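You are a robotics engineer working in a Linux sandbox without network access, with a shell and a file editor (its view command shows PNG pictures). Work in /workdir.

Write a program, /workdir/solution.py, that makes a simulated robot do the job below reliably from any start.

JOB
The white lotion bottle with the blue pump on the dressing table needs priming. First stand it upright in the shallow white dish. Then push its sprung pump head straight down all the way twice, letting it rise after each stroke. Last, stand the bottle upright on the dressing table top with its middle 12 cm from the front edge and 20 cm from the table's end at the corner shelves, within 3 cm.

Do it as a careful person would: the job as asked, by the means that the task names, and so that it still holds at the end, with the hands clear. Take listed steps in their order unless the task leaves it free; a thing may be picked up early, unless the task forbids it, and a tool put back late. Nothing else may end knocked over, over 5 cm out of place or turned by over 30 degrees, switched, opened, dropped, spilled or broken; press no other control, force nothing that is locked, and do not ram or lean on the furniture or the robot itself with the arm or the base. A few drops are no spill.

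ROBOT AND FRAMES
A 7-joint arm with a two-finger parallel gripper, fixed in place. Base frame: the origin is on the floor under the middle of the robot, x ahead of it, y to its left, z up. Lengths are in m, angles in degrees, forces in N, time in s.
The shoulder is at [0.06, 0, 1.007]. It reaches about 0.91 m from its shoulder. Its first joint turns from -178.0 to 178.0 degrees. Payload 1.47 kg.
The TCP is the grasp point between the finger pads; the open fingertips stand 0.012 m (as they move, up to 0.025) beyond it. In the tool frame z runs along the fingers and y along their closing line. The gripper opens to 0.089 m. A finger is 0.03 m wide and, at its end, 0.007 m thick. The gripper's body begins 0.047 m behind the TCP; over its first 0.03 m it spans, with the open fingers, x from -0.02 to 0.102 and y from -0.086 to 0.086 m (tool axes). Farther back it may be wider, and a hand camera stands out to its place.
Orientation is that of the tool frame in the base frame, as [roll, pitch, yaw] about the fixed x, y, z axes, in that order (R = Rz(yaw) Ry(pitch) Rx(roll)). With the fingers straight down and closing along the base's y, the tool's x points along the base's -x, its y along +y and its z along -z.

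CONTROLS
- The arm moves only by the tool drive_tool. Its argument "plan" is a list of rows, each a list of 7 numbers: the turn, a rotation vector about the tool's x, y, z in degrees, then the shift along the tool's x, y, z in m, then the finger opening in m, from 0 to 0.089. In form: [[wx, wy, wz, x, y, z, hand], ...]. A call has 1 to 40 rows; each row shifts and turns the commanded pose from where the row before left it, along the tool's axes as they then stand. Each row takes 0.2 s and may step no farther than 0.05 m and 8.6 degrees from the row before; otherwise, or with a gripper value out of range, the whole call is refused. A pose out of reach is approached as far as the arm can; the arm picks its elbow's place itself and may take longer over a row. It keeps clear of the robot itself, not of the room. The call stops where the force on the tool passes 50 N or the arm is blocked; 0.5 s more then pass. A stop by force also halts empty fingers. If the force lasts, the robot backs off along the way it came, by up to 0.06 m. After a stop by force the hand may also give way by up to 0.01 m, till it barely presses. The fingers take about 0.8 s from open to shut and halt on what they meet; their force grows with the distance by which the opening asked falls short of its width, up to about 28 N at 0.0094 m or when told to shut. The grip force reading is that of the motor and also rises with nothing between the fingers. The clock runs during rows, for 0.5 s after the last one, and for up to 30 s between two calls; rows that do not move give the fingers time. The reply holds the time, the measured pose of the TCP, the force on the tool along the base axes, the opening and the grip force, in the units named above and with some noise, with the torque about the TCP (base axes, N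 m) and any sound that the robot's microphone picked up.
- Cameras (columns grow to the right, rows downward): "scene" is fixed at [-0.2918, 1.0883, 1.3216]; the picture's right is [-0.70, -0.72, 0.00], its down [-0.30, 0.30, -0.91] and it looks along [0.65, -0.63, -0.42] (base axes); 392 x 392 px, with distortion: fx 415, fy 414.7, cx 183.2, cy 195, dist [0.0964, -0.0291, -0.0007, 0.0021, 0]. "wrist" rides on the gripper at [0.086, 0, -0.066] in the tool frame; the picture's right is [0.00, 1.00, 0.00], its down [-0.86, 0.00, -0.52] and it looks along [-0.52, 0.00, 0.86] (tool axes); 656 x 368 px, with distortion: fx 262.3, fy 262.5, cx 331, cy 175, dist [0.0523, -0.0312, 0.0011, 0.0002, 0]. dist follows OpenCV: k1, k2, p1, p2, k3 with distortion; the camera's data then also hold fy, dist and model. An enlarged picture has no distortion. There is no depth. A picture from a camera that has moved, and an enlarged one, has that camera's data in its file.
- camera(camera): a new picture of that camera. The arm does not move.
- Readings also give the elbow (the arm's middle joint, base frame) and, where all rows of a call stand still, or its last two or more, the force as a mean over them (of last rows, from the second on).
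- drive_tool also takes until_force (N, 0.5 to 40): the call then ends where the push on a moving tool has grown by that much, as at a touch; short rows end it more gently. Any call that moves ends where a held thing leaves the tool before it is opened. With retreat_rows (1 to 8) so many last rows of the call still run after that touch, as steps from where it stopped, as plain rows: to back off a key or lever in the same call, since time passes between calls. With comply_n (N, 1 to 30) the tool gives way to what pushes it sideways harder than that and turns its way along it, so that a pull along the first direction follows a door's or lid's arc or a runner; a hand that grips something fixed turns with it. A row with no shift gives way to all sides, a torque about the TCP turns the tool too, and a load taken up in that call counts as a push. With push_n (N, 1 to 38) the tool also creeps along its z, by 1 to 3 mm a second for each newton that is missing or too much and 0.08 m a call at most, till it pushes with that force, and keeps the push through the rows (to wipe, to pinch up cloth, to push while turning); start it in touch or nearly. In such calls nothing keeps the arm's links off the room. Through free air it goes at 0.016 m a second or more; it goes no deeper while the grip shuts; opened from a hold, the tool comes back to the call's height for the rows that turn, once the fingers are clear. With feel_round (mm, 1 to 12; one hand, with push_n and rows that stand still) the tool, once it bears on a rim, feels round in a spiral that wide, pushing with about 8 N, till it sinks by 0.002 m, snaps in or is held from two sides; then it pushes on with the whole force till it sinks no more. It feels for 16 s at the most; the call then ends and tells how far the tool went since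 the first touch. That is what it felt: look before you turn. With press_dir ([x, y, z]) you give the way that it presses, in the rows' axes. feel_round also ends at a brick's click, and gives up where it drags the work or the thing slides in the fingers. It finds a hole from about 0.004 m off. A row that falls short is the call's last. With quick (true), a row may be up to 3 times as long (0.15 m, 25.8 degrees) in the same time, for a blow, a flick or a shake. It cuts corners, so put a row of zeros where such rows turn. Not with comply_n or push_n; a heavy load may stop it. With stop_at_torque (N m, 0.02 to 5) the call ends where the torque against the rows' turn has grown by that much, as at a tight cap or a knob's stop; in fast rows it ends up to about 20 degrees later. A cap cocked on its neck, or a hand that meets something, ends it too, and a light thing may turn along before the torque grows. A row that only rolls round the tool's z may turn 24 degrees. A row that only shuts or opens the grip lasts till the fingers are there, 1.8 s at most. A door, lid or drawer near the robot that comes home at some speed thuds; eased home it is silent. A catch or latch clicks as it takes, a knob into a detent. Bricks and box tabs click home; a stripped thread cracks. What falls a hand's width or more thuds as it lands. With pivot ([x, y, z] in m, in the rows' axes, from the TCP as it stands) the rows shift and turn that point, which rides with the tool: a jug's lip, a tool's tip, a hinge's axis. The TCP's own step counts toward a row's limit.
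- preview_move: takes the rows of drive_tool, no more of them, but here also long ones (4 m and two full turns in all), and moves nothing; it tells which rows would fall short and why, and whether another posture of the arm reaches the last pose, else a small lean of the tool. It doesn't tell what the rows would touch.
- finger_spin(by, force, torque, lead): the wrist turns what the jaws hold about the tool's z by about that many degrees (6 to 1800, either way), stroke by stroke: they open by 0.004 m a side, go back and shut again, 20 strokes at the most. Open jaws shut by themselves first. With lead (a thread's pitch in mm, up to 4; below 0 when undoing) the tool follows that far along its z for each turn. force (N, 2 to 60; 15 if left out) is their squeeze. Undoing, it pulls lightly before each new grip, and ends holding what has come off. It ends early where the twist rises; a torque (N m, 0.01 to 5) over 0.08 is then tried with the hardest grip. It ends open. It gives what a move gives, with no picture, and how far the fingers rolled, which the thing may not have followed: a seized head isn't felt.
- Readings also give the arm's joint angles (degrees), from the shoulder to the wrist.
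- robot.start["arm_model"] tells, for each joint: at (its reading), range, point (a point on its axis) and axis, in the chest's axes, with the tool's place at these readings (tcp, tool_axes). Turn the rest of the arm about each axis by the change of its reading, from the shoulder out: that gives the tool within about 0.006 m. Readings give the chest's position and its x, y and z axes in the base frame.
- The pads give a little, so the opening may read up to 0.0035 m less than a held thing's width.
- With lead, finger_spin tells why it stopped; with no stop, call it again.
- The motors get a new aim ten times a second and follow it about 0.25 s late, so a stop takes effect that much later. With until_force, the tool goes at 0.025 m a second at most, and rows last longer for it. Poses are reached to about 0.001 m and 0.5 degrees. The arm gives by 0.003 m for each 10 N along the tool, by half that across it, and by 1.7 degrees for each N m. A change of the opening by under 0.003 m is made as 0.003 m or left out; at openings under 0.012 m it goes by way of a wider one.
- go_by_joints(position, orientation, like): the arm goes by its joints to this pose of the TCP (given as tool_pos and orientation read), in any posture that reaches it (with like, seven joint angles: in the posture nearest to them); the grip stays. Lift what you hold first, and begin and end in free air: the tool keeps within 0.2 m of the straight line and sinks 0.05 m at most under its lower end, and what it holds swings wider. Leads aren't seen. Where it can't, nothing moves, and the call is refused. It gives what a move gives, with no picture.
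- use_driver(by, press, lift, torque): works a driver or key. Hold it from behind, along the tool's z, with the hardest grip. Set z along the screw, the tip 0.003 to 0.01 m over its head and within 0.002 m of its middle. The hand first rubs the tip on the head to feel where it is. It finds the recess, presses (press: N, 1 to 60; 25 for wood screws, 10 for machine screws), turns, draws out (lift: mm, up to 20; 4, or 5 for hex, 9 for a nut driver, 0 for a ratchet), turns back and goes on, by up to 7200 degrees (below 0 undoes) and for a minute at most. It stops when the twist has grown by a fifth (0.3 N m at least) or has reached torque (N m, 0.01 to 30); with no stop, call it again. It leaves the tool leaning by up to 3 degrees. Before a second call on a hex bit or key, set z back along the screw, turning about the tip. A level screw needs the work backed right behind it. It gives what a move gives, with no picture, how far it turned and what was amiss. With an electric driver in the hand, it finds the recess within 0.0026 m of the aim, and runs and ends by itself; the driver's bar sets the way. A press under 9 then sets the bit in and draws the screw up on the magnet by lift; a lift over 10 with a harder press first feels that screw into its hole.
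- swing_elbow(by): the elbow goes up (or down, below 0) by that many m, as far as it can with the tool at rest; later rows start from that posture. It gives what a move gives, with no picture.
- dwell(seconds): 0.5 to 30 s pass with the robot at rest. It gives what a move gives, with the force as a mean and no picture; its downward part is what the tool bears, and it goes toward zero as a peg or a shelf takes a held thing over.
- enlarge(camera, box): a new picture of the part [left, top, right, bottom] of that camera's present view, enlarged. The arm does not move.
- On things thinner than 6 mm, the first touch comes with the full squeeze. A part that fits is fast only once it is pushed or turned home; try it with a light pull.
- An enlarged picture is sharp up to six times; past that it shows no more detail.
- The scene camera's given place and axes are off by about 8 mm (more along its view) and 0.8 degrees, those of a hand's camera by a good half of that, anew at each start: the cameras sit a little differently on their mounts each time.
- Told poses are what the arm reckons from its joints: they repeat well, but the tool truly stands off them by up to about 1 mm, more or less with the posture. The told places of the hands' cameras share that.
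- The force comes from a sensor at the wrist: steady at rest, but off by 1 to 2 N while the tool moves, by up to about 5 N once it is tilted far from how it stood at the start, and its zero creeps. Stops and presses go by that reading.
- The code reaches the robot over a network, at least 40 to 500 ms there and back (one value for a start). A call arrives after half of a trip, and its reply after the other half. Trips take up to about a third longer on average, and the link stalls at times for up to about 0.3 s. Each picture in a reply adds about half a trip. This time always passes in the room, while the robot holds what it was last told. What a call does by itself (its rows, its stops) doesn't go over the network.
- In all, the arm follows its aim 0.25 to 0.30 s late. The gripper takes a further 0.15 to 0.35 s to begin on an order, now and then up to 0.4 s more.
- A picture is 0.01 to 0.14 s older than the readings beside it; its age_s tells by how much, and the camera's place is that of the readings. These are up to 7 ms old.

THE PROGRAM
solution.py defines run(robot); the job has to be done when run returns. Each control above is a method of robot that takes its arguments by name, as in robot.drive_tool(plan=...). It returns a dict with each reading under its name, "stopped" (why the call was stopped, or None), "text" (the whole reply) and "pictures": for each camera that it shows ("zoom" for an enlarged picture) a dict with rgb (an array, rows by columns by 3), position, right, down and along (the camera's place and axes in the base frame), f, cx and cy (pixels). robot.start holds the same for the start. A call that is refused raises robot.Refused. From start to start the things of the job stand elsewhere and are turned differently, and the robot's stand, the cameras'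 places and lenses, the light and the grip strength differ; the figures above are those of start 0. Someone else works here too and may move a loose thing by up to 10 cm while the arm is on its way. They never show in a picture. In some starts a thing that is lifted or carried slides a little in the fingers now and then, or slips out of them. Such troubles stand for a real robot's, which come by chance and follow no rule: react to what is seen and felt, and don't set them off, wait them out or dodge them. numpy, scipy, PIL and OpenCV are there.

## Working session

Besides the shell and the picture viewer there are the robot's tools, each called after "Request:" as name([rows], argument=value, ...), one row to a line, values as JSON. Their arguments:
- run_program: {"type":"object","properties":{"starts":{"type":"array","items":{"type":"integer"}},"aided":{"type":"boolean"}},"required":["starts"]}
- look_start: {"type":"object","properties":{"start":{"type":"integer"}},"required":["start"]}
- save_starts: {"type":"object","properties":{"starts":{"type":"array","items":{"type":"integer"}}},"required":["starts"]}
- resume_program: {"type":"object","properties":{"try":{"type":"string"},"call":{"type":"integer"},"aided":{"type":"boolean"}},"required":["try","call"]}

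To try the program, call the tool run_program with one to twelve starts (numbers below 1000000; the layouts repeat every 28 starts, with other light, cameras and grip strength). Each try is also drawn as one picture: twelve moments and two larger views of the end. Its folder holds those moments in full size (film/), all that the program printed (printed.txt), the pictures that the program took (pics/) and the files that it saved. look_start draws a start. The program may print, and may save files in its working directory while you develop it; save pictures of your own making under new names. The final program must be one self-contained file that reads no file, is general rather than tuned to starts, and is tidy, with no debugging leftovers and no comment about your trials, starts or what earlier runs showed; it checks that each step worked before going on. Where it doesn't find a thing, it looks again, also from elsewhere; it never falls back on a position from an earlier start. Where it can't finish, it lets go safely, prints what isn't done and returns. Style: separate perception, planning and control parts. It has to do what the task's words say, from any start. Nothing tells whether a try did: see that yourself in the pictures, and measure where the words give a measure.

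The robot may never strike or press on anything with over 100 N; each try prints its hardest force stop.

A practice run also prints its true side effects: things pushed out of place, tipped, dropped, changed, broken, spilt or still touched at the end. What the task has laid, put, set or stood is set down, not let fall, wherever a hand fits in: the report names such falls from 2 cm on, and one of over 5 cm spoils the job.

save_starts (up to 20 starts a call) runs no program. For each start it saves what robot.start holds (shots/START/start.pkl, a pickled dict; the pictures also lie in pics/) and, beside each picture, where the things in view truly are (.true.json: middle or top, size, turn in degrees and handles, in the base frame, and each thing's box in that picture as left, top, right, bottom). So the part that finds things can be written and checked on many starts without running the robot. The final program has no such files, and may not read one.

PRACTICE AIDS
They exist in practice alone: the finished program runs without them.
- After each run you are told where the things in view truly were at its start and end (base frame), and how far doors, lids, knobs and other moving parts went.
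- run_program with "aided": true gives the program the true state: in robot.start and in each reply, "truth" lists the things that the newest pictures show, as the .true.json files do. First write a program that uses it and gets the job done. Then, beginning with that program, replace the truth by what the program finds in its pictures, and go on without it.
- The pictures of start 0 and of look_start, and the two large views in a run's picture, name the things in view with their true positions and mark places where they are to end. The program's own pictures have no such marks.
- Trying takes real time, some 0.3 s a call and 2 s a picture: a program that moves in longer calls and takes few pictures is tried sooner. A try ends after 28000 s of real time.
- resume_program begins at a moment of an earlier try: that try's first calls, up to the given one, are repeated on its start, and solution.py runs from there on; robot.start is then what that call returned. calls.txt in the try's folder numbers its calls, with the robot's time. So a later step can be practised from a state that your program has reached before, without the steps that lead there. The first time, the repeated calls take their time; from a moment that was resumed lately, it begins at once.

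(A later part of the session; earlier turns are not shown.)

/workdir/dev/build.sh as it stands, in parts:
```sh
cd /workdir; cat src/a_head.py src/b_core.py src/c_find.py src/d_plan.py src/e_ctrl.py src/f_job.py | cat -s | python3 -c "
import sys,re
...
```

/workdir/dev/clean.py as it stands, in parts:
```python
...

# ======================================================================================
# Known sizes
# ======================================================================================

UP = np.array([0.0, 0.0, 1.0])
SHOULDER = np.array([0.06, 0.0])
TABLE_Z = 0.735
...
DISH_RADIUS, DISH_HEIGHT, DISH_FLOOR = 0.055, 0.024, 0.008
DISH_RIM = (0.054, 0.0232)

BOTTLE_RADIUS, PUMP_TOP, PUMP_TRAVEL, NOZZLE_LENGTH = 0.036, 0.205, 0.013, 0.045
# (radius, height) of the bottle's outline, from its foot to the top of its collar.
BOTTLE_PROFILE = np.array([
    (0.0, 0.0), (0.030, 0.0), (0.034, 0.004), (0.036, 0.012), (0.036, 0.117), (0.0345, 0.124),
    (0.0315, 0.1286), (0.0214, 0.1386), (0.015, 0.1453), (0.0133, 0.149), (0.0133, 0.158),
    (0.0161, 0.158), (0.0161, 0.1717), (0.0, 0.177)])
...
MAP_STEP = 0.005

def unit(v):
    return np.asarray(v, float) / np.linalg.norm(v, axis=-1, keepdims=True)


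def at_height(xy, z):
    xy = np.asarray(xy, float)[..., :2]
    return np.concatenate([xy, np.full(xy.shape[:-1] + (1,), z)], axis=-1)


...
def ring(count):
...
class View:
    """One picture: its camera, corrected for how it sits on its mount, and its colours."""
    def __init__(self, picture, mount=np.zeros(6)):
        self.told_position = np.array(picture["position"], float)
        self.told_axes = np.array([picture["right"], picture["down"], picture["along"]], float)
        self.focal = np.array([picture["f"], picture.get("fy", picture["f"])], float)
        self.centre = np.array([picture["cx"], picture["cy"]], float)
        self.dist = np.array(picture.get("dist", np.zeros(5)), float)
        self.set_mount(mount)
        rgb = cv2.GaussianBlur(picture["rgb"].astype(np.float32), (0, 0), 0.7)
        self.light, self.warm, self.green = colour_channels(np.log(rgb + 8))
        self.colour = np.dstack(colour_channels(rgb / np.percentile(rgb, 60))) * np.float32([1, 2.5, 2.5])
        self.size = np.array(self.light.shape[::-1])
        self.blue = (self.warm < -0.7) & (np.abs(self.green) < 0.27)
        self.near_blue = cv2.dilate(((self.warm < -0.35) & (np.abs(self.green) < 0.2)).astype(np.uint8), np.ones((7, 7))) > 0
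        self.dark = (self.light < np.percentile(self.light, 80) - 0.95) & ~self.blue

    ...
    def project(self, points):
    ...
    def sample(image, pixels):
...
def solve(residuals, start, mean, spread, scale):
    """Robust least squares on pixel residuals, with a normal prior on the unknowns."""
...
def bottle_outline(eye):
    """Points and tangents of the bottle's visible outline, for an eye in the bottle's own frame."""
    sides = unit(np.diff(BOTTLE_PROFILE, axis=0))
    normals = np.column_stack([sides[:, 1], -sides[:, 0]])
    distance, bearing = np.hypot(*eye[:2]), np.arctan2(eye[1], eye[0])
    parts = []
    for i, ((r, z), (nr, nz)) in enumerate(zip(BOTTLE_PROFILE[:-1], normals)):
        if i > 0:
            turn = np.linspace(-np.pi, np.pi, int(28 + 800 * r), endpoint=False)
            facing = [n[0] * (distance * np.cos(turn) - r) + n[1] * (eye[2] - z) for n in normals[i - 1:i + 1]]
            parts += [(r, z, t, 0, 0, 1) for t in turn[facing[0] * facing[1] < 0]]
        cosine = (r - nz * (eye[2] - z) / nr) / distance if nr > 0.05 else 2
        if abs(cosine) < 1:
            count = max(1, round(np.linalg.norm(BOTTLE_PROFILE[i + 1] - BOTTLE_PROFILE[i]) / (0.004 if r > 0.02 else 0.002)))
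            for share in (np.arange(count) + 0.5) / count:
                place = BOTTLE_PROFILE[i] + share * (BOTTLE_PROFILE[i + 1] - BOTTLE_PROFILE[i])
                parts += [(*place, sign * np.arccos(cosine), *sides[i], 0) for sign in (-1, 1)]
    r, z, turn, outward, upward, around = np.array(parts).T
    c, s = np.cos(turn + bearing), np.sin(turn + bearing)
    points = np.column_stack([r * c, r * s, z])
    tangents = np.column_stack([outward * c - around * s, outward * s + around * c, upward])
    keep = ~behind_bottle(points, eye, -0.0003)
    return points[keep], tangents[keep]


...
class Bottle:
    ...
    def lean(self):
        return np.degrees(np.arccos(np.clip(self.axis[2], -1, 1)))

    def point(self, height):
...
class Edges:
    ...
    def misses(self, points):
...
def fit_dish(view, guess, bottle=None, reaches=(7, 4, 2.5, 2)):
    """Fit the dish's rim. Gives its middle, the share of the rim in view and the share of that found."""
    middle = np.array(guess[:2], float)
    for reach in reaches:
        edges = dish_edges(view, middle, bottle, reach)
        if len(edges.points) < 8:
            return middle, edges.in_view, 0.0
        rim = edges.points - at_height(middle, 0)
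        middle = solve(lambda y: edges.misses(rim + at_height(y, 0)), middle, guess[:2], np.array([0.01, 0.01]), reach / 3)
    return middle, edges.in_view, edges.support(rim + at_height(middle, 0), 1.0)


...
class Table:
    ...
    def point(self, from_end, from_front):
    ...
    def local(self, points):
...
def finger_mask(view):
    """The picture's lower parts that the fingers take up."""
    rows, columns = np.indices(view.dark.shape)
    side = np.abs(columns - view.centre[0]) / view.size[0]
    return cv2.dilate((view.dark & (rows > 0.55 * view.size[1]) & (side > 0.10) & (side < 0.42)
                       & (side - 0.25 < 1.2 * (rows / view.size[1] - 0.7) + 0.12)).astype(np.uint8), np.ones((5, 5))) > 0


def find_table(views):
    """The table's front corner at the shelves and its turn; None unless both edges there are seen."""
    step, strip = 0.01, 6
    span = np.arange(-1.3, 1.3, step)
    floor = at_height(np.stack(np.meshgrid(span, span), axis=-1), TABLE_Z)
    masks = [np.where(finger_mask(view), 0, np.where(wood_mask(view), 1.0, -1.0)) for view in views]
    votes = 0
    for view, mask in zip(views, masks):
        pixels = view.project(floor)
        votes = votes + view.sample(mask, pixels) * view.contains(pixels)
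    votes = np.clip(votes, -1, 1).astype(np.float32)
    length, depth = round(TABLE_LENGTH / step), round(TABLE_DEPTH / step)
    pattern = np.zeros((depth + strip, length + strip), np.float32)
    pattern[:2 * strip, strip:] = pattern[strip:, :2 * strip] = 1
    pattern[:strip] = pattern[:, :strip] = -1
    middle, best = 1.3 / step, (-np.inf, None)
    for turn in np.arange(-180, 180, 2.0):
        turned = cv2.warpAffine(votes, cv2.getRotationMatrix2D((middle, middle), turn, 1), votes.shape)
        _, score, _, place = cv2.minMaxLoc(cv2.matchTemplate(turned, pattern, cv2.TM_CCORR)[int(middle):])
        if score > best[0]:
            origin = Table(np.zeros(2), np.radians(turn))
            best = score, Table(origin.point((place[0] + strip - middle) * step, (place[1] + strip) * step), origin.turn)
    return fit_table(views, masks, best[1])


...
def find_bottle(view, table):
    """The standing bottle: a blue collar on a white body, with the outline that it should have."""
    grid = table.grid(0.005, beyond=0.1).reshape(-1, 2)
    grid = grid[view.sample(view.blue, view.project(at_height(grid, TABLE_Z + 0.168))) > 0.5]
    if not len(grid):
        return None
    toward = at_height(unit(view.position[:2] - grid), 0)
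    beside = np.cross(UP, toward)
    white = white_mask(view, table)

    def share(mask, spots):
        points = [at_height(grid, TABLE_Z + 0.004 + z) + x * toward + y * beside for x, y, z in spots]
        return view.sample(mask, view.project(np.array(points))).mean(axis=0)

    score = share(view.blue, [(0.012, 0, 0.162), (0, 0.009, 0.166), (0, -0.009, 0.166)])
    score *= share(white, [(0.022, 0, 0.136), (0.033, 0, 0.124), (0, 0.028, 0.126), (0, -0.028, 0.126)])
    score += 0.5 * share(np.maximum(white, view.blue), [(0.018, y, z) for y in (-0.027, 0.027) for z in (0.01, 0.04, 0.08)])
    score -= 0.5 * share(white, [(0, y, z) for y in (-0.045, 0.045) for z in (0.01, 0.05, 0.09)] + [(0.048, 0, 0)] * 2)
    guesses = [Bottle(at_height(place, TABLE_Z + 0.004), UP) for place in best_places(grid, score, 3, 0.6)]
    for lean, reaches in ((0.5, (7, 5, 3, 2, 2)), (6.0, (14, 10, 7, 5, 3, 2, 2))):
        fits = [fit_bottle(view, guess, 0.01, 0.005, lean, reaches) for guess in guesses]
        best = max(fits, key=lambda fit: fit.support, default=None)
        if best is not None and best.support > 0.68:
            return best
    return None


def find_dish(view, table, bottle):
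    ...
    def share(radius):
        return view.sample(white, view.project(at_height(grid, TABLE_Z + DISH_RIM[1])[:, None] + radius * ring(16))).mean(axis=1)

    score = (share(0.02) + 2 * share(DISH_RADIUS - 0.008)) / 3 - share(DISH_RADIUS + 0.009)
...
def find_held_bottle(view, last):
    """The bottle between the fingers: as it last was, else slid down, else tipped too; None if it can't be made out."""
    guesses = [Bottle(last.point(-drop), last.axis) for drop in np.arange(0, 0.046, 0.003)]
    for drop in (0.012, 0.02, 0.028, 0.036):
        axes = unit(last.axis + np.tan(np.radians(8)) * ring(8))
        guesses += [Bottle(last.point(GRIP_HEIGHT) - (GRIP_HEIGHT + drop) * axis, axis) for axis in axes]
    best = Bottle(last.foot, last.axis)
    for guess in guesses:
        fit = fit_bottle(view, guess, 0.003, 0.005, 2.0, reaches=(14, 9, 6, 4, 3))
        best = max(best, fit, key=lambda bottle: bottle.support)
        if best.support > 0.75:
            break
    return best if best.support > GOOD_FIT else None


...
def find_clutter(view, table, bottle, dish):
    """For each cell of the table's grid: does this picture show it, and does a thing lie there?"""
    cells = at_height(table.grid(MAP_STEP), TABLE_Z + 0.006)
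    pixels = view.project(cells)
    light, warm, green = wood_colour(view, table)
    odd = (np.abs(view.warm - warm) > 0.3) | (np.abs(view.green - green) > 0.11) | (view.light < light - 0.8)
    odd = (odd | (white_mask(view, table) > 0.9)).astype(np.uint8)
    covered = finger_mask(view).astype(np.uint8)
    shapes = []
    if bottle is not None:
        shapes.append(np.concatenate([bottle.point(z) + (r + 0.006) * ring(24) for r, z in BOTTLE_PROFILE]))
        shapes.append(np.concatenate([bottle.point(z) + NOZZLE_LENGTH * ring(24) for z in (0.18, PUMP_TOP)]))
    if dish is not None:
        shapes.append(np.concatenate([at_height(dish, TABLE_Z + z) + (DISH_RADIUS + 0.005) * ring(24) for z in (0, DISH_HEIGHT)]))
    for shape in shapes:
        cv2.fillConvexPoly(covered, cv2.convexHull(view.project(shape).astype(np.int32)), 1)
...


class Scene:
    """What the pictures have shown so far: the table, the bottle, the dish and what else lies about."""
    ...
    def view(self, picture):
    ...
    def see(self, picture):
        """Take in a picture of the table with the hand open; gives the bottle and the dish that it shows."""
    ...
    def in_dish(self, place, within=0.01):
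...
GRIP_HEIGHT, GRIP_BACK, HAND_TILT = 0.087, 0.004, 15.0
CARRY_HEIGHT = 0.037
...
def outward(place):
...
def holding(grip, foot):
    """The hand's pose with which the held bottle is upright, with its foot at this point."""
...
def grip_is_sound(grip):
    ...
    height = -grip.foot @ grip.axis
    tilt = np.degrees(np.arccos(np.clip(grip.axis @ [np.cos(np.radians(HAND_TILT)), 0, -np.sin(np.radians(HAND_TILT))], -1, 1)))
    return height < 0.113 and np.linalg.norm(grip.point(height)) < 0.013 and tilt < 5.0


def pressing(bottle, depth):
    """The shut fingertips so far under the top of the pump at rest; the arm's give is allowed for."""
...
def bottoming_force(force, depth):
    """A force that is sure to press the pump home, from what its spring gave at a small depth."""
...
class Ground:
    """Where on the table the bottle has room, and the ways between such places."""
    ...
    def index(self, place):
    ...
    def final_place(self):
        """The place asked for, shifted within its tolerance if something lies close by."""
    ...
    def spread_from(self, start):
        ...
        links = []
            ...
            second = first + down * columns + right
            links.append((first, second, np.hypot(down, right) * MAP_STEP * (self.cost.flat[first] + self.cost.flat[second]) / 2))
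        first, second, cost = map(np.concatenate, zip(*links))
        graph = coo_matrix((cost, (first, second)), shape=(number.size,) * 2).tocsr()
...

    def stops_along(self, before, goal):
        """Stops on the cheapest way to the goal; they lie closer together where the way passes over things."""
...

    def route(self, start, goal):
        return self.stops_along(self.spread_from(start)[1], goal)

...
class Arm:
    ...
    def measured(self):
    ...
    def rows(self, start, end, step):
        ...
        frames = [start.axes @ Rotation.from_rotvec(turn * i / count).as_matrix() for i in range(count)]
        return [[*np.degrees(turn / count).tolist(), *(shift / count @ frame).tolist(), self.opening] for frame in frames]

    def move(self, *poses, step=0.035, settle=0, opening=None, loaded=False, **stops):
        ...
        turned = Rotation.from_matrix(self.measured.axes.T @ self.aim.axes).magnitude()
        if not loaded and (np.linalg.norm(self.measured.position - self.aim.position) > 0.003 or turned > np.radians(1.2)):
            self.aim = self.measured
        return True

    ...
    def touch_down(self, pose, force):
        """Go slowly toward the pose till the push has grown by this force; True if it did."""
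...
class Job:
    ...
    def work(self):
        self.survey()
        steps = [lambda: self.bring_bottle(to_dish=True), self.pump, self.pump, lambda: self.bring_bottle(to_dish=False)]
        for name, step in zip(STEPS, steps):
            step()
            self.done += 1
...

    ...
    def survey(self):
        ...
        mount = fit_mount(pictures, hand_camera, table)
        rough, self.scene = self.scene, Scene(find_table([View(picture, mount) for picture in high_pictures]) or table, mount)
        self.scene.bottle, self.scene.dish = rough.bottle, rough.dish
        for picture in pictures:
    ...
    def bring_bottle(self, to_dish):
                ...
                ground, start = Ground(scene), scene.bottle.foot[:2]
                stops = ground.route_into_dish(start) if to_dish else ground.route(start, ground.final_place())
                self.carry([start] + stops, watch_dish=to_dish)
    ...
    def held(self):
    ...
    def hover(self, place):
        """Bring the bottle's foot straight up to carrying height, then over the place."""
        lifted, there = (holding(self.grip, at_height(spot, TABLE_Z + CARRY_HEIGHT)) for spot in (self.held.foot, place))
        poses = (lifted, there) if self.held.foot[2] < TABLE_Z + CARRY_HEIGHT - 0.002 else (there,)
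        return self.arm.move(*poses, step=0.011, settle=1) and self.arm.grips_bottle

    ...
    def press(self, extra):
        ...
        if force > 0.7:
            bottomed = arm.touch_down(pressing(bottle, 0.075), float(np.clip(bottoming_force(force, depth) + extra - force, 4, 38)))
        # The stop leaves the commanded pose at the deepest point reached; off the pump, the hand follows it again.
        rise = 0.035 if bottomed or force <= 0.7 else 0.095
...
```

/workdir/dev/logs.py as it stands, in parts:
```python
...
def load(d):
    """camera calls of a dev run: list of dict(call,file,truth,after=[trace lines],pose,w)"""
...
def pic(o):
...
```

View /workdir/dev/m.png

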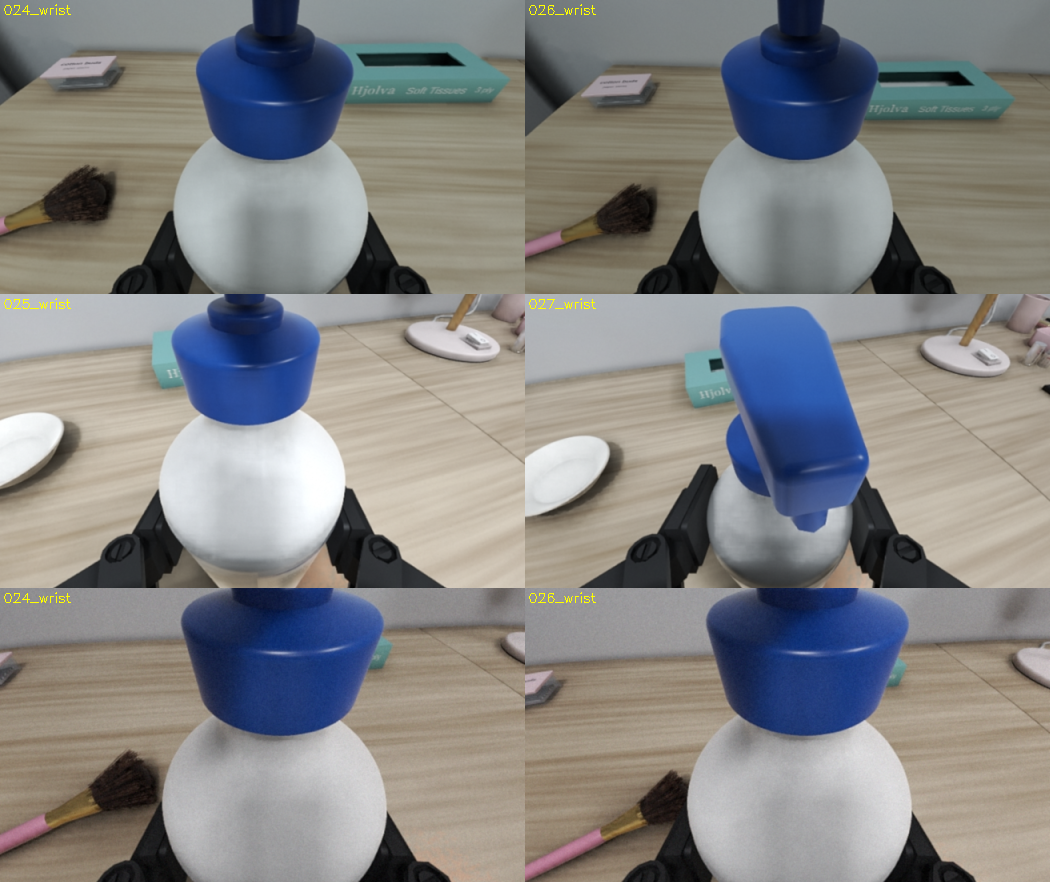

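```bash
cd /workdir && cp -r src dev/src_v1 && python3 - <<'E'
import re
def sub(f,a,b,n=1):
    s=open(f).read(); assert s.count(a)>=1,(f,a); open(f,'w').write(s.replace(a,b) if n==0 else s.replace(a,b,n))
s=open('src/d_plan.py').read()
i=s.index('    def route(self, start, goal):')
s=s[:i]+'''    def beside_dish(self, cost, angle):
        """A free spot that is cheap to reach, with the dish about this angle off the hand's direction."""
        dish = self.scene.dish
        spots = dish + 0.115 * ring(36)[:, :2]
        off_best = np.abs(angle_between(dish - spots, outward(dish)[:2]) - angle)
        cells = [self.index(spot) for spot in spots]
        crowded = (self.room.flat[cells] < 0.008) | ~self.allowed.flat[cells]
        return spots[np.argmin(cost[cells] + 0.004 * off_best + 0.5 * (off_best > 30) + 2.0 * crowded)]

    def route_into_dish(self, start):
        """Round other things to a spot from which the camera sees the dish past the bottle, then straight in."""
        cost, before = self.spread_from(start)
        spot = self.beside_dish(cost, 70)
        shares = np.array([0.3, 0.5, 0.68, 0.84, 1.0])
        return self.stops_along(before, spot) + list(spot + shares[:, None] * (self.scene.dish - spot))

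    def route_to_place(self, start):
        """To the final place. The dish is left sideways, so that a finger stops the bottle if it tips on the rim."""
        goal, leaving = self.final_place(), []
        if self.scene.in_dish(start, 0.02):
            leaving = list(np.linspace(start, self.beside_dish(self.spread_from(goal)[0], 90), 6)[1:])
        return leaving + self.stops_along(self.spread_from(leaving[-1] if leaving else start)[1], goal)
'''
open('src/d_plan.py','w').write(s)
sub('src/d_plan.py','''    tilt = np.degrees(np.arccos(np.clip(grip.axis @ [np.cos(np.radians(HAND_TILT)), 0, -np.sin(np.radians(HAND_TILT))], -1, 1)))
''','''    tilt = angle_between(grip.axis, [1, 0, -np.tan(np.radians(HAND_TILT))])
''')
sub('src/b_core.py','''def unit(v):''','''# ======================================================================================
# Geometry
# ======================================================================================

def unit(v):''')
sub('src/b_core.py','''def at_height(xy, z):''','''def angle_between(a, b):
    return np.degrees(np.arccos(np.clip(unit(a) @ unit(b), -1, 1)))


def at_height(xy, z):''')
sub('src/b_core.py','np.degrees(np.arccos(np.clip(self.axis[2], -1, 1)))','angle_between(self.axis, UP)')
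sub('src/f_job.py','ground.route(start, ground.final_place())','ground.route_to_place(start)')
sub('src/a_head.py','BOTTLE_RADIUS, PUMP_TOP, PUMP_TRAVEL, NOZZLE_LENGTH = 0.036, 0.205, 0.013, 0.045','BOTTLE_RADIUS, BOTTLE_MIDDLE = 0.036, 0.087\nPUMP_TOP, PUMP_TRAVEL, NOZZLE_LENGTH = 0.205, 0.013, 0.045')
sub('src/c_find.py','Bottle(last.point(GRIP_HEIGHT) - (GRIP_HEIGHT + drop) * axis, axis)','Bottle(last.point(BOTTLE_MIDDLE) - (BOTTLE_MIDDLE + drop) * axis, axis)')
E
bash dev/build.sh dev; awk 'length>120{print FILENAME": "FNR": "length}' src/*.py; cat dev/data.py; python3 -m pyflakes dev/clean.py 2>&1 | head
```

```text
src/b_core.py: 60: 125
src/b_core.py: 142: 125
src/b_core.py: 258: 123
src/c_find.py: 40: 121
src/c_find.py: 64: 121
src/c_find.py: 139: 124
src/c_find.py: 159: 129
src/c_find.py: 241: 130
src/d_plan.py: 131: 130
src/e_ctrl.py: 47: 122
src/e_ctrl.py: 63: 123
src/f_job.py: 21: 121
src/f_job.py: 57: 126
src/f_job.py: 162: 121
src/f_job.py: 252: 132
import sys; sys.path.insert(0,'dev')
from lib0 import *
import glob
def views(pat,tags=None):
    out=[]
    for d in sorted(glob.glob(pat)):
        L=pickle.load(open(d+'/log.pkl','rb'))
        T=truth(L[0],'dressing table top')
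        for i,r in enumerate(L):
            if 'tag' in r and 'wrist' in r['pictures'] and (tags is None or r['tag'] in tags):
                out.append(dict(run=d.split('/')[-1],i=i,tag=r['tag'],pic=r['pictures']['wrist'],p=r['pose'][0],R=r['pose'][1],w=r['w'],T=T,
                  B=truth(r,'body lotion pump bottle'),D=truth(r,'trinket dish'),P=truth(r,'body lotion pump bottle pump'),truth=r['truth']))
    return out
python3.13: No module named pyflakes
```

```bash
cd /workdir && python3 - <<'E'
def sub(f,a,b):
    f='src/'+f; s=open(f).read(); assert s.count(a)==1,(f,a); open(f,'w').write(s.replace(a,b))
sub('b_core.py','''        self.near_blue = cv2.dilate(((self.warm < -0.35) & (np.abs(self.green) < 0.2)).astype(np.uint8), np.ones((7, 7))) > 0
''','''        bluish = (self.warm < -0.35) & (np.abs(self.green) < 0.2)
        self.near_blue = cv2.dilate(bluish.astype(np.uint8), np.ones((7, 7))) > 0
''')
sub('b_core.py','''            count = max(1, round(np.linalg.norm(BOTTLE_PROFILE[i + 1] - BOTTLE_PROFILE[i]) / (0.004 if r > 0.02 else 0.002)))
            for share in (np.arange(count) + 0.5) / count:
                place = BOTTLE_PROFILE[i] + share * (BOTTLE_PROFILE[i + 1] - BOTTLE_PROFILE[i])
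''','''            side = BOTTLE_PROFILE[i + 1] - BOTTLE_PROFILE[i]
            count = max(1, round(np.linalg.norm(side) / (0.004 if r > 0.02 else 0.002)))
            for share in (np.arange(count) + 0.5) / count:
                place = BOTTLE_PROFILE[i] + share * side
''')
sub('b_core.py','''        middle = solve(lambda y: edges.misses(rim + at_height(y, 0)), middle, guess[:2], np.array([0.01, 0.01]), reach / 3)
''','''        middle = solve(lambda y: edges.misses(rim + at_height(y, 0)), middle, guess[:2], np.full(2, 0.01), reach / 3)
''')
sub('c_find.py','''    return cv2.dilate((view.dark & (rows > 0.55 * view.size[1]) & (side > 0.10) & (side < 0.42)
                       & (side - 0.25 < 1.2 * (rows / view.size[1] - 0.7) + 0.12)).astype(np.uint8), np.ones((5, 5))) > 0
''','''    low = rows / view.size[1]
    fingers = view.dark & (low > 0.55) & (side > 0.10) & (side < 0.42) & (side < 1.2 * low - 0.47)
    return cv2.dilate(fingers.astype(np.uint8), np.ones((5, 5))) > 0
''')
sub('c_find.py','''            best = score, Table(origin.point((place[0] + strip - middle) * step, (place[1] + strip) * step), origin.turn)
''','''            corner = origin.point((place[0] + strip - middle) * step, (place[1] + strip) * step)
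            best = score, Table(corner, origin.turn)
''')
sub('c_find.py','''    score = share(view.blue, [(0.012, 0, 0.162), (0, 0.009, 0.166), (0, -0.009, 0.166)])
    score *= share(white, [(0.022, 0, 0.136), (0.033, 0, 0.124), (0, 0.028, 0.126), (0, -0.028, 0.126)])
    score += 0.5 * share(np.maximum(white, view.blue), [(0.018, y, z) for y in (-0.027, 0.027) for z in (0.01, 0.04, 0.08)])
    score -= 0.5 * share(white, [(0, y, z) for y in (-0.045, 0.045) for z in (0.01, 0.05, 0.09)] + [(0.048, 0, 0)] * 2)
''','''    collar = [(0.012, 0, 0.162), (0, 0.009, 0.166), (0, -0.009, 0.166)]
    shoulder = [(0.022, 0, 0.136), (0.033, 0, 0.124), (0, 0.028, 0.126), (0, -0.028, 0.126)]
    body = [(0.018, y, z) for y in (-0.027, 0.027) for z in (0.01, 0.04, 0.08)]
    outside = [(0, y, z) for y in (-0.045, 0.045) for z in (0.01, 0.05, 0.09)] + [(0.048, 0, 0)] * 2
    score = share(view.blue, collar) * share(white, shoulder)
    score += 0.5 * (share(np.maximum(white, view.blue), body) - share(white, outside))
''')
sub('c_find.py','''        return view.sample(white, view.project(at_height(grid, TABLE_Z + DISH_RIM[1])[:, None] + radius * ring(16))).mean(axis=1)
''','''        circles = at_height(grid, TABLE_Z + DISH_RIM[1])[:, None] + radius * ring(16)
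        return view.sample(white, view.project(circles)).mean(axis=1)
''')
sub('c_find.py','''        shapes.append(np.concatenate([at_height(dish, TABLE_Z + z) + (DISH_RADIUS + 0.005) * ring(24) for z in (0, DISH_HEIGHT)]))
''','''        rim = (DISH_RADIUS + 0.005) * ring(24)
        shapes.append(np.concatenate([at_height(dish, TABLE_Z + z) + rim for z in (0, DISH_HEIGHT)]))
''')
sub('d_plan.py','''            links.append((first, second, np.hypot(down, right) * MAP_STEP * (self.cost.flat[first] + self.cost.flat[second]) / 2))
''','''            length = np.hypot(down, right) * MAP_STEP
            links.append((first, second, length * (self.cost.flat[first] + self.cost.flat[second]) / 2))
''')
sub('e_ctrl.py','''        return [[*np.degrees(turn / count).tolist(), *(shift / count @ frame).tolist(), self.opening] for frame in frames]
''','''        return [np.r_[np.degrees(turn / count), shift / count @ frame, self.opening].tolist() for frame in frames]
''')
sub('e_ctrl.py','''        if not loaded and (np.linalg.norm(self.measured.position - self.aim.position) > 0.003 or turned > np.radians(1.2)):
''','''        short = np.linalg.norm(self.measured.position - self.aim.position)
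        if not loaded and (short > 0.003 or turned > np.radians(1.2)):
''')
sub('f_job.py','''        steps = [lambda: self.bring_bottle(to_dish=True), self.pump, self.pump, lambda: self.bring_bottle(to_dish=False)]
''','''        steps = [lambda: self.bring_bottle(to_dish=True), self.pump, self.pump,
                 lambda: self.bring_bottle(to_dish=False)]
''')
sub('f_job.py','''        rough, self.scene = self.scene, Scene(find_table([View(picture, mount) for picture in high_pictures]) or table, mount)
''','''        table = find_table([View(picture, mount) for picture in high_pictures]) or table
        rough, self.scene = self.scene, Scene(table, mount)
''')
sub('f_job.py','''        lifted, there = (holding(self.grip, at_height(spot, TABLE_Z + CARRY_HEIGHT)) for spot in (self.held.foot, place))
        poses = (lifted, there) if self.held.foot[2] < TABLE_Z + CARRY_HEIGHT - 0.002 else (there,)
''','''        foot, height = self.held.foot, TABLE_Z + CARRY_HEIGHT
        spots = (foot, place) if foot[2] < height - 0.002 else (place,)
        poses = [holding(self.grip, at_height(spot, height)) for spot in spots]
''')
sub('f_job.py','''            bottomed = arm.touch_down(pressing(bottle, 0.075), float(np.clip(bottoming_force(force, depth) + extra - force, 4, 38)))
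''','''            more = float(np.clip(bottoming_force(force, depth) + extra - force, 4, 38))
            bottomed = arm.touch_down(pressing(bottle, 0.075), more)
''')
E
bash dev/build.sh dev; awk 'length>120{print FILENAME": "FNR": "length}' src/*.py
cat > dev/rt2.py <<'E'
import sys; sys.path.insert(0,'dev')
from logs import *
exec(open('dev/clean.py').read())
ims=[]
for d in sorted(sum([glob.glob('runs/'+p) for p in sys.argv[1:]],[]),key=lambda s:int(s.split('start')[1])):
    L=load(d); n=next(i for i,o in enumerate(L) if any('pick_up' in l for l in o['after']))
    m=L[n]['mount']; P=[pic(o) for o in L[:n-2]]
    tb=find_table([View(p,m) for p in P[:3]]); sc=Scene(tb,m)
    for p in P: sc.see(p)
    g=Ground(sc);r1=g.route_into_dish(sc.bottle.foot[:2]);r2=g.route_to_place(sc.dish)
    im=np.where(sc.taken,0,np.where(g.allowed,255,170)).astype(np.uint8)
    im=cv2.cvtColor(cv2.resize(im,None,fx=2,fy=2,interpolation=0),cv2.COLOR_GRAY2BGR);px=lambda p:tuple((tb.local(p)/MAP_STEP*2).astype(int))
    for p,r in((sc.bottle.foot,.036),(sc.dish,.055),(g.final_place(),.036)): cv2.circle(im,px(p),int(r/MAP_STEP*2),(0,0,255))
    cv2.line(im,px(sc.dish),px(sc.dish-0.2*outward(sc.dish)[:2]),(255,0,255))
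    for p in r1: cv2.circle(im,px(p),2,(255,0,0),-1)
    for p in r2: cv2.circle(im,px(p),3,(0,160,0),-1)
    im=np.ascontiguousarray(im[::-1][40:,:290]); a=angle_between(r2[3]-sc.dish,outward(sc.dish)[:2])
    cv2.putText(im,f"{d.split('start')[1]} {a:.0f} n{len(r2)}",(3,14),0,0.5,(0,0,255),1)
    ims.append(cv2.copyMakeBorder(im,2,2,2,2,0))
while len(ims)%5: ims.append(ims[0]*0)
cv2.imwrite('dev/m.png',np.vstack([np.hstack(ims[i:i+5]) for i in range(0,len(ims),5)]))
E
python3 dev/rt2.py '010*' '011*' '012*'
```

```text
(no output)
```

View /workdir/dev/m.png

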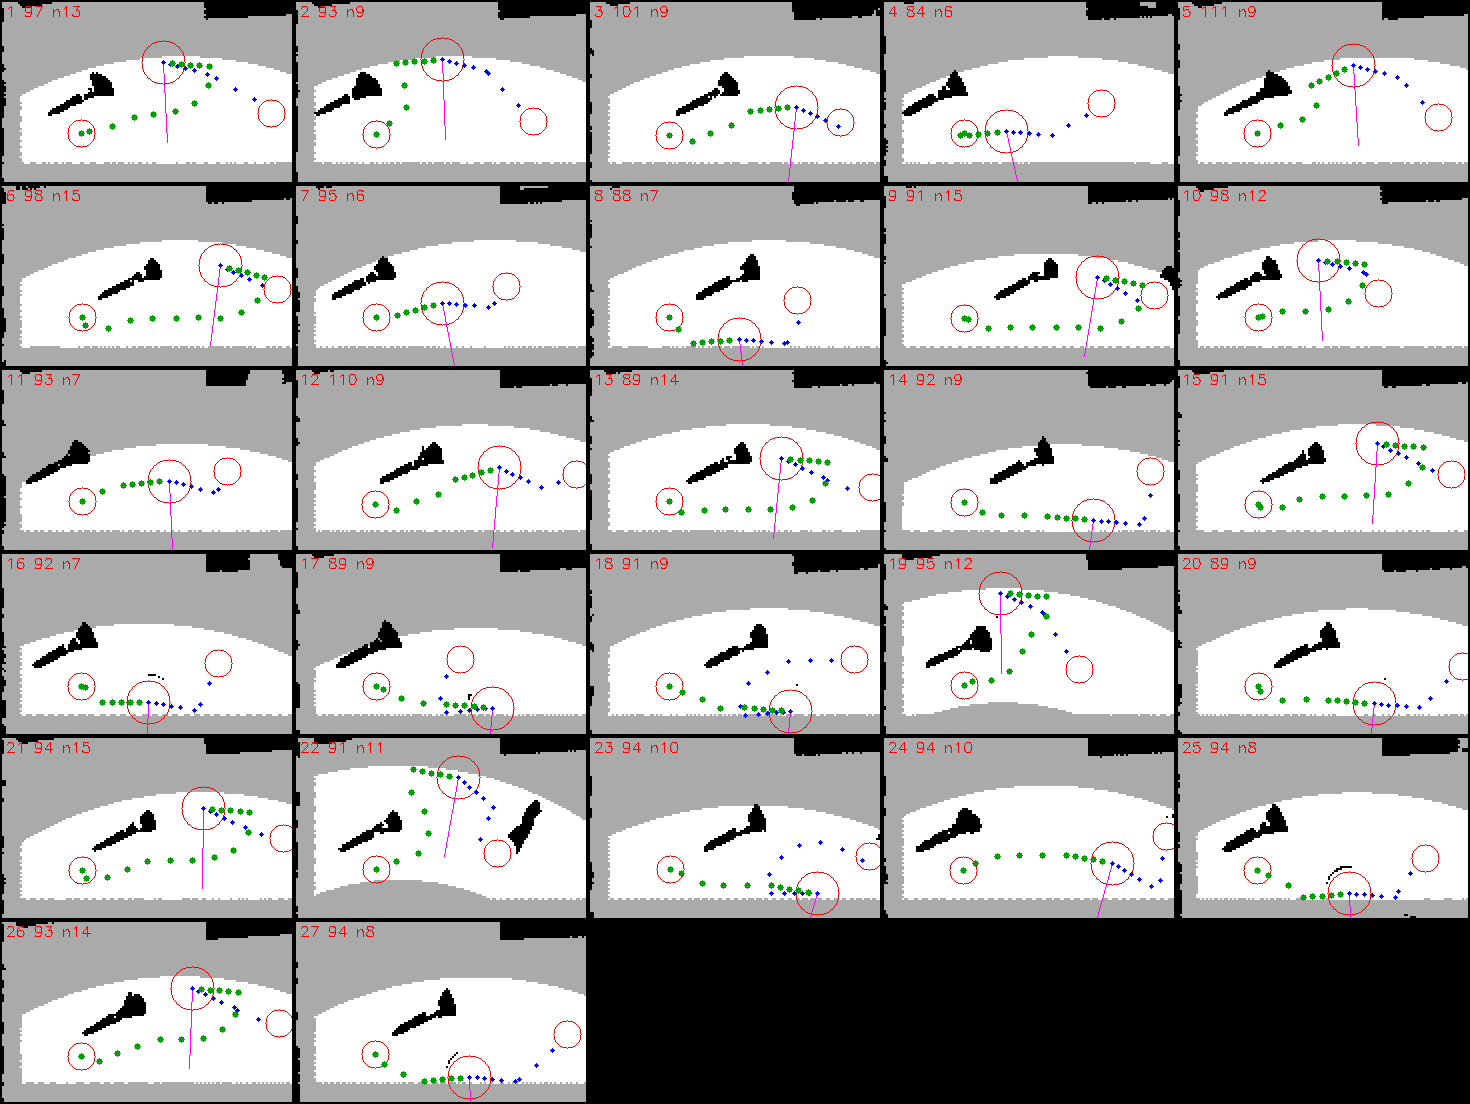

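Request:
run_program(starts=[3102,3081,3082,3086,3089,3099,3084,3088,3105,3107,3093,3106])

```text
start 3102: the program ran to its end; ended at 238 s after 150 calls; force stops 0; side effects: none; picture: runs/016_start3102/film.png
truly, at the start (base frame, m): body lotion pump bottle middle [0.708, -0.252, 0.823], turned 21.0 degrees; trinket dish middle [0.897, -0.155, 0.747], turned -49.0 degrees; body lotion pump bottle pump middle [0.699, -0.256, 0.933], slid to -0.0 (shut 0.0, open 0.013); dressing table top top [0.75, -0.19, 0.735], turned -90.0 degrees
truly, at the end (base frame, m): body lotion pump bottle middle [0.666, 0.052, 0.823], turned 50.0 degrees; trinket dish middle [0.897, -0.155, 0.747], turned -49.0 degrees; body lotion pump bottle pump middle [0.659, 0.044, 0.933], slid to -0.0 (shut 0.0, open 0.013); dressing table top top [0.75, -0.19, 0.735], turned -90.0 degrees; makeup brush middle [0.75, 0.069, 0.751], turned -65.0 degrees
truly, parts that move: body lotion pump bottle pump slides from 0 (shut) to 13 (open) mm: -0 at the start, -0 to 4.4 on the way, -0 at the end; top drawer slides from 0 (shut) to 410 (open) mm: 0 at the start, 0 to 0 on the way, 0 at the end; brush drawer slides from 0 (shut) to 410 (open) mm: 0 at the start, 0 to 0 on the way, 0 at the end
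The bottle slid by 37 mm in the fingers.
Done: stand the bottle in the dish
The pump was pressed 16 mm deep.
Done: first pump stroke
The pump was pressed 16 mm deep.
Done: second pump stroke
The bottle slid by 41 mm in the fingers.
The bottle slid by 6 mm in the fingers.
Done: stand the bottle at its place

start 3081: the program ran to its end; ended at 143 s after 110 calls; force stops 0; side effects: none; picture: runs/016_start3081/film.png
truly, at the start (base frame, m): body lotion pump bottle middle [0.737, 0.347, 0.823], turned 109.0 degrees; trinket dish middle [0.635, 0.629, 0.747], turned 125.0 degrees; body lotion pump bottle pump middle [0.741, 0.338, 0.933], slid to -0.0 (shut 0.0, open 0.013); dressing table top top [0.594, 0.538, 0.735], turned -45.0 degrees
truly, at the end (base frame, m): body lotion pump bottle middle [0.365, 0.648, 0.823], turned 146.0 degrees; trinket dish middle [0.635, 0.629, 0.747], turned 125.0 degrees; body lotion pump bottle pump middle [0.373, 0.643, 0.933], slid to -0.0 (shut 0.0, open 0.013); dressing table top top [0.594, 0.538, 0.735], turned -45.0 degrees; makeup brush middle [0.418, 0.713, 0.751], turned -20.0 degrees
truly, parts that move: body lotion pump bottle pump slides from 0 (shut) to 13 (open) mm: -0 at the start, -0 to 3.6 on the way, -0 at the end; top drawer slides from 0 (shut) to 410 (open) mm: 0 at the start, 0 to 0 on the way, 0 at the end
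Done: stand the bottle in the dish
The pump was pressed 17 mm deep.
Done: first pump stroke
The pump was pressed 17 mm deep.
Done: second pump stroke
Done: stand the bottle at its place

start 3082: the program ran to its end; ended at 157 s after 98 calls; force stops 0; side effects: none; picture: runs/016_start3082/film.png
truly, at the start (base frame, m): body lotion pump bottle middle [0.7, 0.357, 0.823], turned 43.0 degrees; trinket dish middle [0.65, 0.626, 0.747], turned -12.0 degrees; body lotion pump bottle pump middle [0.693, 0.35, 0.933], slid to -0.0 (shut 0.0, open 0.013); dressing table top top [0.629, 0.502, 0.735], turned -45.0 degrees
truly, at the end (base frame, m): body lotion pump bottle middle [0.402, 0.613, 0.823], turned 75.0 degrees; trinket dish middle [0.65, 0.626, 0.747], turned -12.0 degrees; body lotion pump bottle pump middle [0.4, 0.603, 0.933], slid to -0.0 (shut 0.0, open 0.013); dressing table top top [0.629, 0.502, 0.735], turned -45.0 degrees; makeup brush middle [0.407, 0.724, 0.751], turned -20.0 degrees
truly, parts that move: body lotion pump bottle pump slides from 0 (shut) to 13 (open) mm: -0 at the start, -0 to 3.7 on the way, -0 at the end; top drawer slides from 0 (shut) to 410 (open) mm: 0 at the start, 0 to 0 on the way, 0 at the end; brush drawer slides from 0 (shut) to 410 (open) mm: 0 at the start, 0 to 0 on the way, 0 at the end
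Done: stand the bottle in the dish
The pump was pressed 17 mm deep.
Done: first pump stroke
The pump was pressed 17 mm deep.
Done: second pump stroke
Done: stand the bottle at its place

start 3086: the program ran to its end; ended at 162 s after 108 calls; force stops 0; side effects: none; picture: runs/016_start3086/film.png
truly, at the start (base frame, m): body lotion pump bottle middle [0.761, 0.352, 0.823], turned -59.0 degrees; trinket dish middle [0.701, 0.495, 0.747], turned 26.0 degrees; body lotion pump bottle pump middle [0.756, 0.361, 0.933], slid to -0.0 (shut 0.0, open 0.013); dressing table top top [0.594, 0.538, 0.735], turned -45.0 degrees
truly, at the end (base frame, m): body lotion pump bottle middle [0.365, 0.65, 0.823], turned -16.0 degrees; trinket dish middle [0.701, 0.495, 0.747], turned 26.0 degrees; body lotion pump bottle pump middle [0.355, 0.652, 0.933], slid to -0.0 (shut 0.0, open 0.013); dressing table top top [0.594, 0.538, 0.735], turned -45.0 degrees; makeup brush middle [0.505, 0.626, 0.751], turned -20.0 degrees
truly, parts that move: body lotion pump bottle pump slides from 0 (shut) to 13 (open) mm: -0 at the start, -0 to 4.4 on the way, -0 at the end; mirror light switch turns from -10 (shut) to 10 (open) degrees: -10 at the start, -10 to -10 on the way, -10 at the end; top drawer slides from 0 (shut) to 410 (open) mm: 0 at the start, 0 to 0 on the way, 0 at the end; brush drawer slides from 0 (shut) to 410 (open) mm: 0 at the start, 0 to 0 on the way, 0 at the end
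Done: stand the bottle in the dish
The pump was pressed 17 mm deep.
Done: first pump stroke
The pump was pressed 17 mm deep.
Done: second pump stroke
The bottle slid by 6 mm in the fingers.
The bottle slid by 7 mm in the fingers.
The bottle slid by 5 mm in the fingers.
Done: stand the bottle at its place

start 3089: the program ran to its end; ended at 146 s after 106 calls; force stops 0; side effects: none; picture: runs/016_start3089/film.png
truly, at the start (base frame, m): body lotion pump bottle middle [0.821, -0.278, 0.823], turned 98.0 degrees; trinket dish middle [0.867, -0.134, 0.747], turned 18.0 degrees; body lotion pump bottle pump middle [0.822, -0.288, 0.933], slid to -0.0 (shut 0.0, open 0.013); dressing table top top [0.85, -0.04, 0.735], turned -90.0 degrees
truly, at the end (base frame, m): body lotion pump bottle middle [0.765, 0.201, 0.823], turned 134.0 degrees; trinket dish middle [0.867, -0.134, 0.747], turned 19.0 degrees; body lotion pump bottle pump middle [0.772, 0.194, 0.933], slid to -0.0 (shut 0.0, open 0.013); dressing table top top [0.85, -0.04, 0.735], turned -90.0 degrees; makeup brush middle [0.85, 0.048, 0.751], turned -65.0 degrees
truly, parts that move: body lotion pump bottle pump slides from 0 (shut) to 13 (open) mm: -0 at the start, -0 to 5 on the way, -0 at the end; mirror light switch turns from -10 (shut) to 10 (open) degrees: -10 at the start, -10 to -10 on the way, -10 at the end
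Done: stand the bottle in the dish
The pump was pressed 15 mm deep.
Done: first pump stroke
The pump was pressed 16 mm deep.
Done: second pump stroke
Done: stand the bottle at its place

start 3099: the program ran to its end; ended at 131 s after 106 calls; force stops 0; side effects: none; picture: runs/016_start3099/film.png
truly, at the start (base frame, m): body lotion pump bottle middle [0.668, 0.333, 0.823], turned -161.0 degrees; trinket dish middle [0.665, 0.605, 0.747], turned 80.0 degrees; body lotion pump bottle pump middle [0.678, 0.336, 0.933], slid to -0.0 (shut 0.0, open 0.013); dressing table top top [0.665, 0.396, 0.735], turned -45.0 degrees
truly, at the end (base frame, m): body lotion pump bottle middle [0.435, 0.508, 0.823], turned -136.0 degrees; trinket dish middle [0.665, 0.605, 0.747], turned 80.0 degrees; body lotion pump bottle pump middle [0.442, 0.515, 0.933], slid to -0.0 (shut 0.0, open 0.013); dressing table top top [0.665, 0.396, 0.735], turned -45.0 degrees; makeup brush middle [0.479, 0.581, 0.751], turned -20.0 degrees
truly, parts that move: body lotion pump bottle pump slides from 0 (shut) to 13 (open) mm: -0 at the start, -0 to 4.6 on the way, -0 at the end; top drawer slides from 0 (shut) to 410 (open) mm: 0 at the start, 0 to 0 on the way, 0 at the end; brush drawer slides from 0 (shut) to 410 (open) mm: 0 at the start, 0 to 0 on the way, 0 at the end
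Done: stand the bottle in the dish
The pump was pressed 16 mm deep.
Done: first pump stroke
The pump was pressed 16 mm deep.
Done: second pump stroke
Done: stand the bottle at its place

start 3084: the program ran to its end; ended at 109 s after 89 calls; force stops 0; side effects: none; picture: runs/016_start3084/film.png
truly, at the start (base frame, m): body lotion pump bottle middle [0.662, 0.458, 0.823], turned -131.0 degrees; trinket dish middle [0.443, 0.578, 0.747], turned 136.0 degrees; body lotion pump bottle pump middle [0.668, 0.466, 0.933], slid to -0.0 (shut 0.0, open 0.013); dressing table top top [0.594, 0.538, 0.735], turned -45.0 degrees
truly, at the end (base frame, m): body lotion pump bottle middle [0.367, 0.646, 0.823], turned -100.0 degrees; trinket dish middle [0.449, 0.575, 0.747], turned 130.0 degrees; body lotion pump bottle pump middle [0.369, 0.656, 0.933], slid to -0.0 (shut 0.0, open 0.013); dressing table top top [0.594, 0.538, 0.735], turned -45.0 degrees; makeup brush middle [0.369, 0.762, 0.751], turned -20.0 degrees
truly, parts that move: body lotion pump bottle pump slides from 0 (shut) to 13 (open) mm: -0 at the start, -0 to 4.9 on the way, -0 at the end; top drawer slides from 0 (shut) to 410 (open) mm: 0 at the start, 0 to 0 on the way, 0 at the end; brush drawer slides from 0 (shut) to 410 (open) mm: 0 at the start, 0 to 0 on the way, 0 at the end
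Done: stand the bottle in the dish
The pump was pressed 16 mm deep.
Done: first pump stroke
The pump was pressed 16 mm deep.
Done: second pump stroke
The bottle slid by 38 mm in the fingers.
Done: stand the bottle at its place

start 3088: the program ran to its end; ended at 109 s after 94 calls; force stops 0; side effects: none; picture: runs/016_start3088/film.png
truly, at the start (base frame, m): body lotion pump bottle middle [0.62, 0.454, 0.823], turned 13.0 degrees; trinket dish middle [0.449, 0.489, 0.747], turned 110.0 degrees; body lotion pump bottle pump middle [0.61, 0.451, 0.933], slid to -0.0 (shut 0.0, open 0.013); dressing table top top [0.594, 0.538, 0.735], turned -45.0 degrees
truly, at the end (base frame, m): body lotion pump bottle middle [0.364, 0.649, 0.823], turned 38.0 degrees; trinket dish middle [0.449, 0.489, 0.747], turned 110.0 degrees; body lotion pump bottle pump middle [0.356, 0.643, 0.933], slid to -0.0 (shut 0.0, open 0.013); dressing table top top [0.594, 0.538, 0.735], turned -45.0 degrees; makeup brush middle [0.522, 0.609, 0.751], turned -20.0 degrees
truly, parts that move: body lotion pump bottle pump slides from 0 (shut) to 13 (open) mm: -0 at the start, -0 to 6.1 on the way, -0 at the end; top drawer slides from 0 (shut) to 410 (open) mm: 0 at the start, 0 to 0 on the way, 0 at the end; brush drawer slides from 0 (shut) to 410 (open) mm: 0 at the start, 0 to 0 on the way, 0 at the end
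Done: stand the bottle in the dish
The pump was pressed 15 mm deep.
Done: first pump stroke
The pump was pressed 15 mm deep.
Done: second pump stroke
Done: stand the bottle at its place

start 3105: the program ran to its end; ended at 120 s after 98 calls; force stops 0; side effects: none; picture: runs/016_start3105/film.png
truly, at the start (base frame, m): body lotion pump bottle middle [0.683, 0.372, 0.823], turned 168.0 degrees; trinket dish middle [0.484, 0.445, 0.747], turned 61.0 degrees; body lotion pump bottle pump middle [0.693, 0.37, 0.933], slid to -0.0 (shut 0.0, open 0.013); dressing table top top [0.594, 0.538, 0.735], turned -45.0 degrees
truly, at the end (base frame, m): body lotion pump bottle middle [0.365, 0.65, 0.823], turned -159.0 degrees; trinket dish middle [0.484, 0.445, 0.747], turned 61.0 degrees; body lotion pump bottle pump middle [0.374, 0.653, 0.933], slid to -0.0 (shut 0.0, open 0.013); dressing table top top [0.594, 0.538, 0.735], turned -45.0 degrees; makeup brush middle [0.415, 0.716, 0.751], turned -20.0 degrees
truly, parts that move: body lotion pump bottle pump slides from 0 (shut) to 13 (open) mm: -0 at the start, -0 to 6.8 on the way, -0 at the end; top drawer slides from 0 (shut) to 410 (open) mm: 0 at the start, 0 to 0 on the way, 0 at the end
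Done: stand the bottle in the dish
The pump was pressed 14 mm deep.
Done: first pump stroke
The pump was pressed 14 mm deep.
Done: second pump stroke
Done: stand the bottle at its place

start 3107: the program ran to its end; ended at 131 s after 100 calls; force stops 0; side effects: none; picture: runs/016_start3107/film.png
truly, at the start (base frame, m): body lotion pump bottle middle [0.738, 0.344, 0.823], turned 120.0 degrees; trinket dish middle [0.489, 0.441, 0.747], turned 91.0 degrees; body lotion pump bottle pump middle [0.743, 0.335, 0.933], slid to -0.0 (shut 0.0, open 0.013); dressing table top top [0.594, 0.537, 0.735], turned -45.0 degrees
truly, at the end (base frame, m): body lotion pump bottle middle [0.367, 0.646, 0.823], turned 159.0 degrees; trinket dish middle [0.489, 0.441, 0.747], turned 91.0 degrees; body lotion pump bottle pump middle [0.376, 0.643, 0.933], slid to -0.0 (shut 0.0, open 0.013); dressing table top top [0.594, 0.537, 0.735], turned -45.0 degrees; makeup brush middle [0.506, 0.625, 0.751], turned -20.0 degrees
truly, parts that move: body lotion pump bottle pump slides from 0 (shut) to 13 (open) mm: -0 at the start, -0 to 7.2 on the way, -0 at the end; top drawer slides from 0 (shut) to 410 (open) mm: 0 at the start, 0 to 0 on the way, 0 at the end; brush drawer slides from 0 (shut) to 410 (open) mm: 0 at the start, 0 to 0 on the way, 0 at the end
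Done: stand the bottle in the dish
The pump was pressed 15 mm deep.
Done: first pump stroke
The pump was pressed 15 mm deep.
Done: second pump stroke
Done: stand the bottle at its place

start 3093: the program ran to its end; ended at 135 s after 110 calls; force stops 0; side effects: none; picture: runs/016_start3093/film.png
truly, at the start (base frame, m): body lotion pump bottle middle [0.786, 0.279, 0.823], turned -41.0 degrees; trinket dish middle [0.675, 0.49, 0.747], turned -50.0 degrees; body lotion pump bottle pump middle [0.779, 0.285, 0.933], slid to -0.0 (shut 0.0, open 0.013); dressing table top top [0.629, 0.502, 0.735], turned -45.0 degrees
truly, at the end (base frame, m): body lotion pump bottle middle [0.4, 0.614, 0.823], turned -1.0 degrees; trinket dish middle [0.675, 0.49, 0.747], turned -50.0 degrees; body lotion pump bottle pump middle [0.391, 0.614, 0.933], slid to -0.0 (shut 0.0, open 0.013); dressing table top top [0.629, 0.502, 0.735], turned -45.0 degrees; makeup brush middle [0.544, 0.588, 0.751], turned -20.0 degrees
truly, parts that move: body lotion pump bottle pump slides from 0 (shut) to 13 (open) mm: -0 at the start, -0 to 4.4 on the way, -0 at the end; mirror light switch turns from -10 (shut) to 10 (open) degrees: -10 at the start, -10 to -10 on the way, -10 at the end; top drawer slides from 0 (shut) to 410 (open) mm: 0 at the start, 0 to 0 on the way, 0 at the end; brush drawer slides from 0 (shut) to 410 (open) mm: 0 at the start, 0 to 0 on the way, 0 at the end
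Done: stand the bottle in the dish
The pump was pressed 16 mm deep.
Done: first pump stroke
The pump was pressed 17 mm deep.
Done: second pump stroke
Done: stand the bottle at its place

start 3106: the program ran to its end; ended at 147 s after 110 calls; force stops 0; side effects: none; picture: runs/016_start3106/film.png
truly, at the start (base frame, m): body lotion pump bottle middle [0.771, 0.35, 0.823], turned 66.0 degrees; trinket dish middle [0.676, 0.567, 0.747], turned -165.0 degrees; body lotion pump bottle pump middle [0.767, 0.341, 0.933], slid to -0.0 (shut 0.0, open 0.013); dressing table top top [0.594, 0.538, 0.735], turned -45.0 degrees
truly, at the end (base frame, m): body lotion pump bottle middle [0.361, 0.646, 0.823], turned 104.0 degrees; trinket dish middle [0.676, 0.567, 0.747], turned -165.0 degrees; body lotion pump bottle pump middle [0.364, 0.636, 0.933], slid to -0.0 (shut 0.0, open 0.013); dressing table top top [0.594, 0.538, 0.735], turned -45.0 degrees; makeup brush middle [0.478, 0.653, 0.751], turned -20.0 degrees
truly, parts that move: body lotion pump bottle pump slides from 0 (shut) to 13 (open) mm: -0 at the start, -0 to 4 on the way, -0 at the end; mirror light switch turns from -10 (shut) to 10 (open) degrees: -10 at the start, -10 to -10 on the way, -10 at the end; top drawer slides from 0 (shut) to 410 (open) mm: 0 at the start, 0 to 0 on the way, 0 at the end; brush drawer slides from 0 (shut) to 410 (open) mm: 0 at the start, 0 to 0 on the way, 0 at the end
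Done: stand the bottle in the dish
The pump was pressed 17 mm deep.
Done: first pump stroke
The pump was pressed 16 mm deep.
Done: second pump stroke
Done: stand the bottle at its place
```

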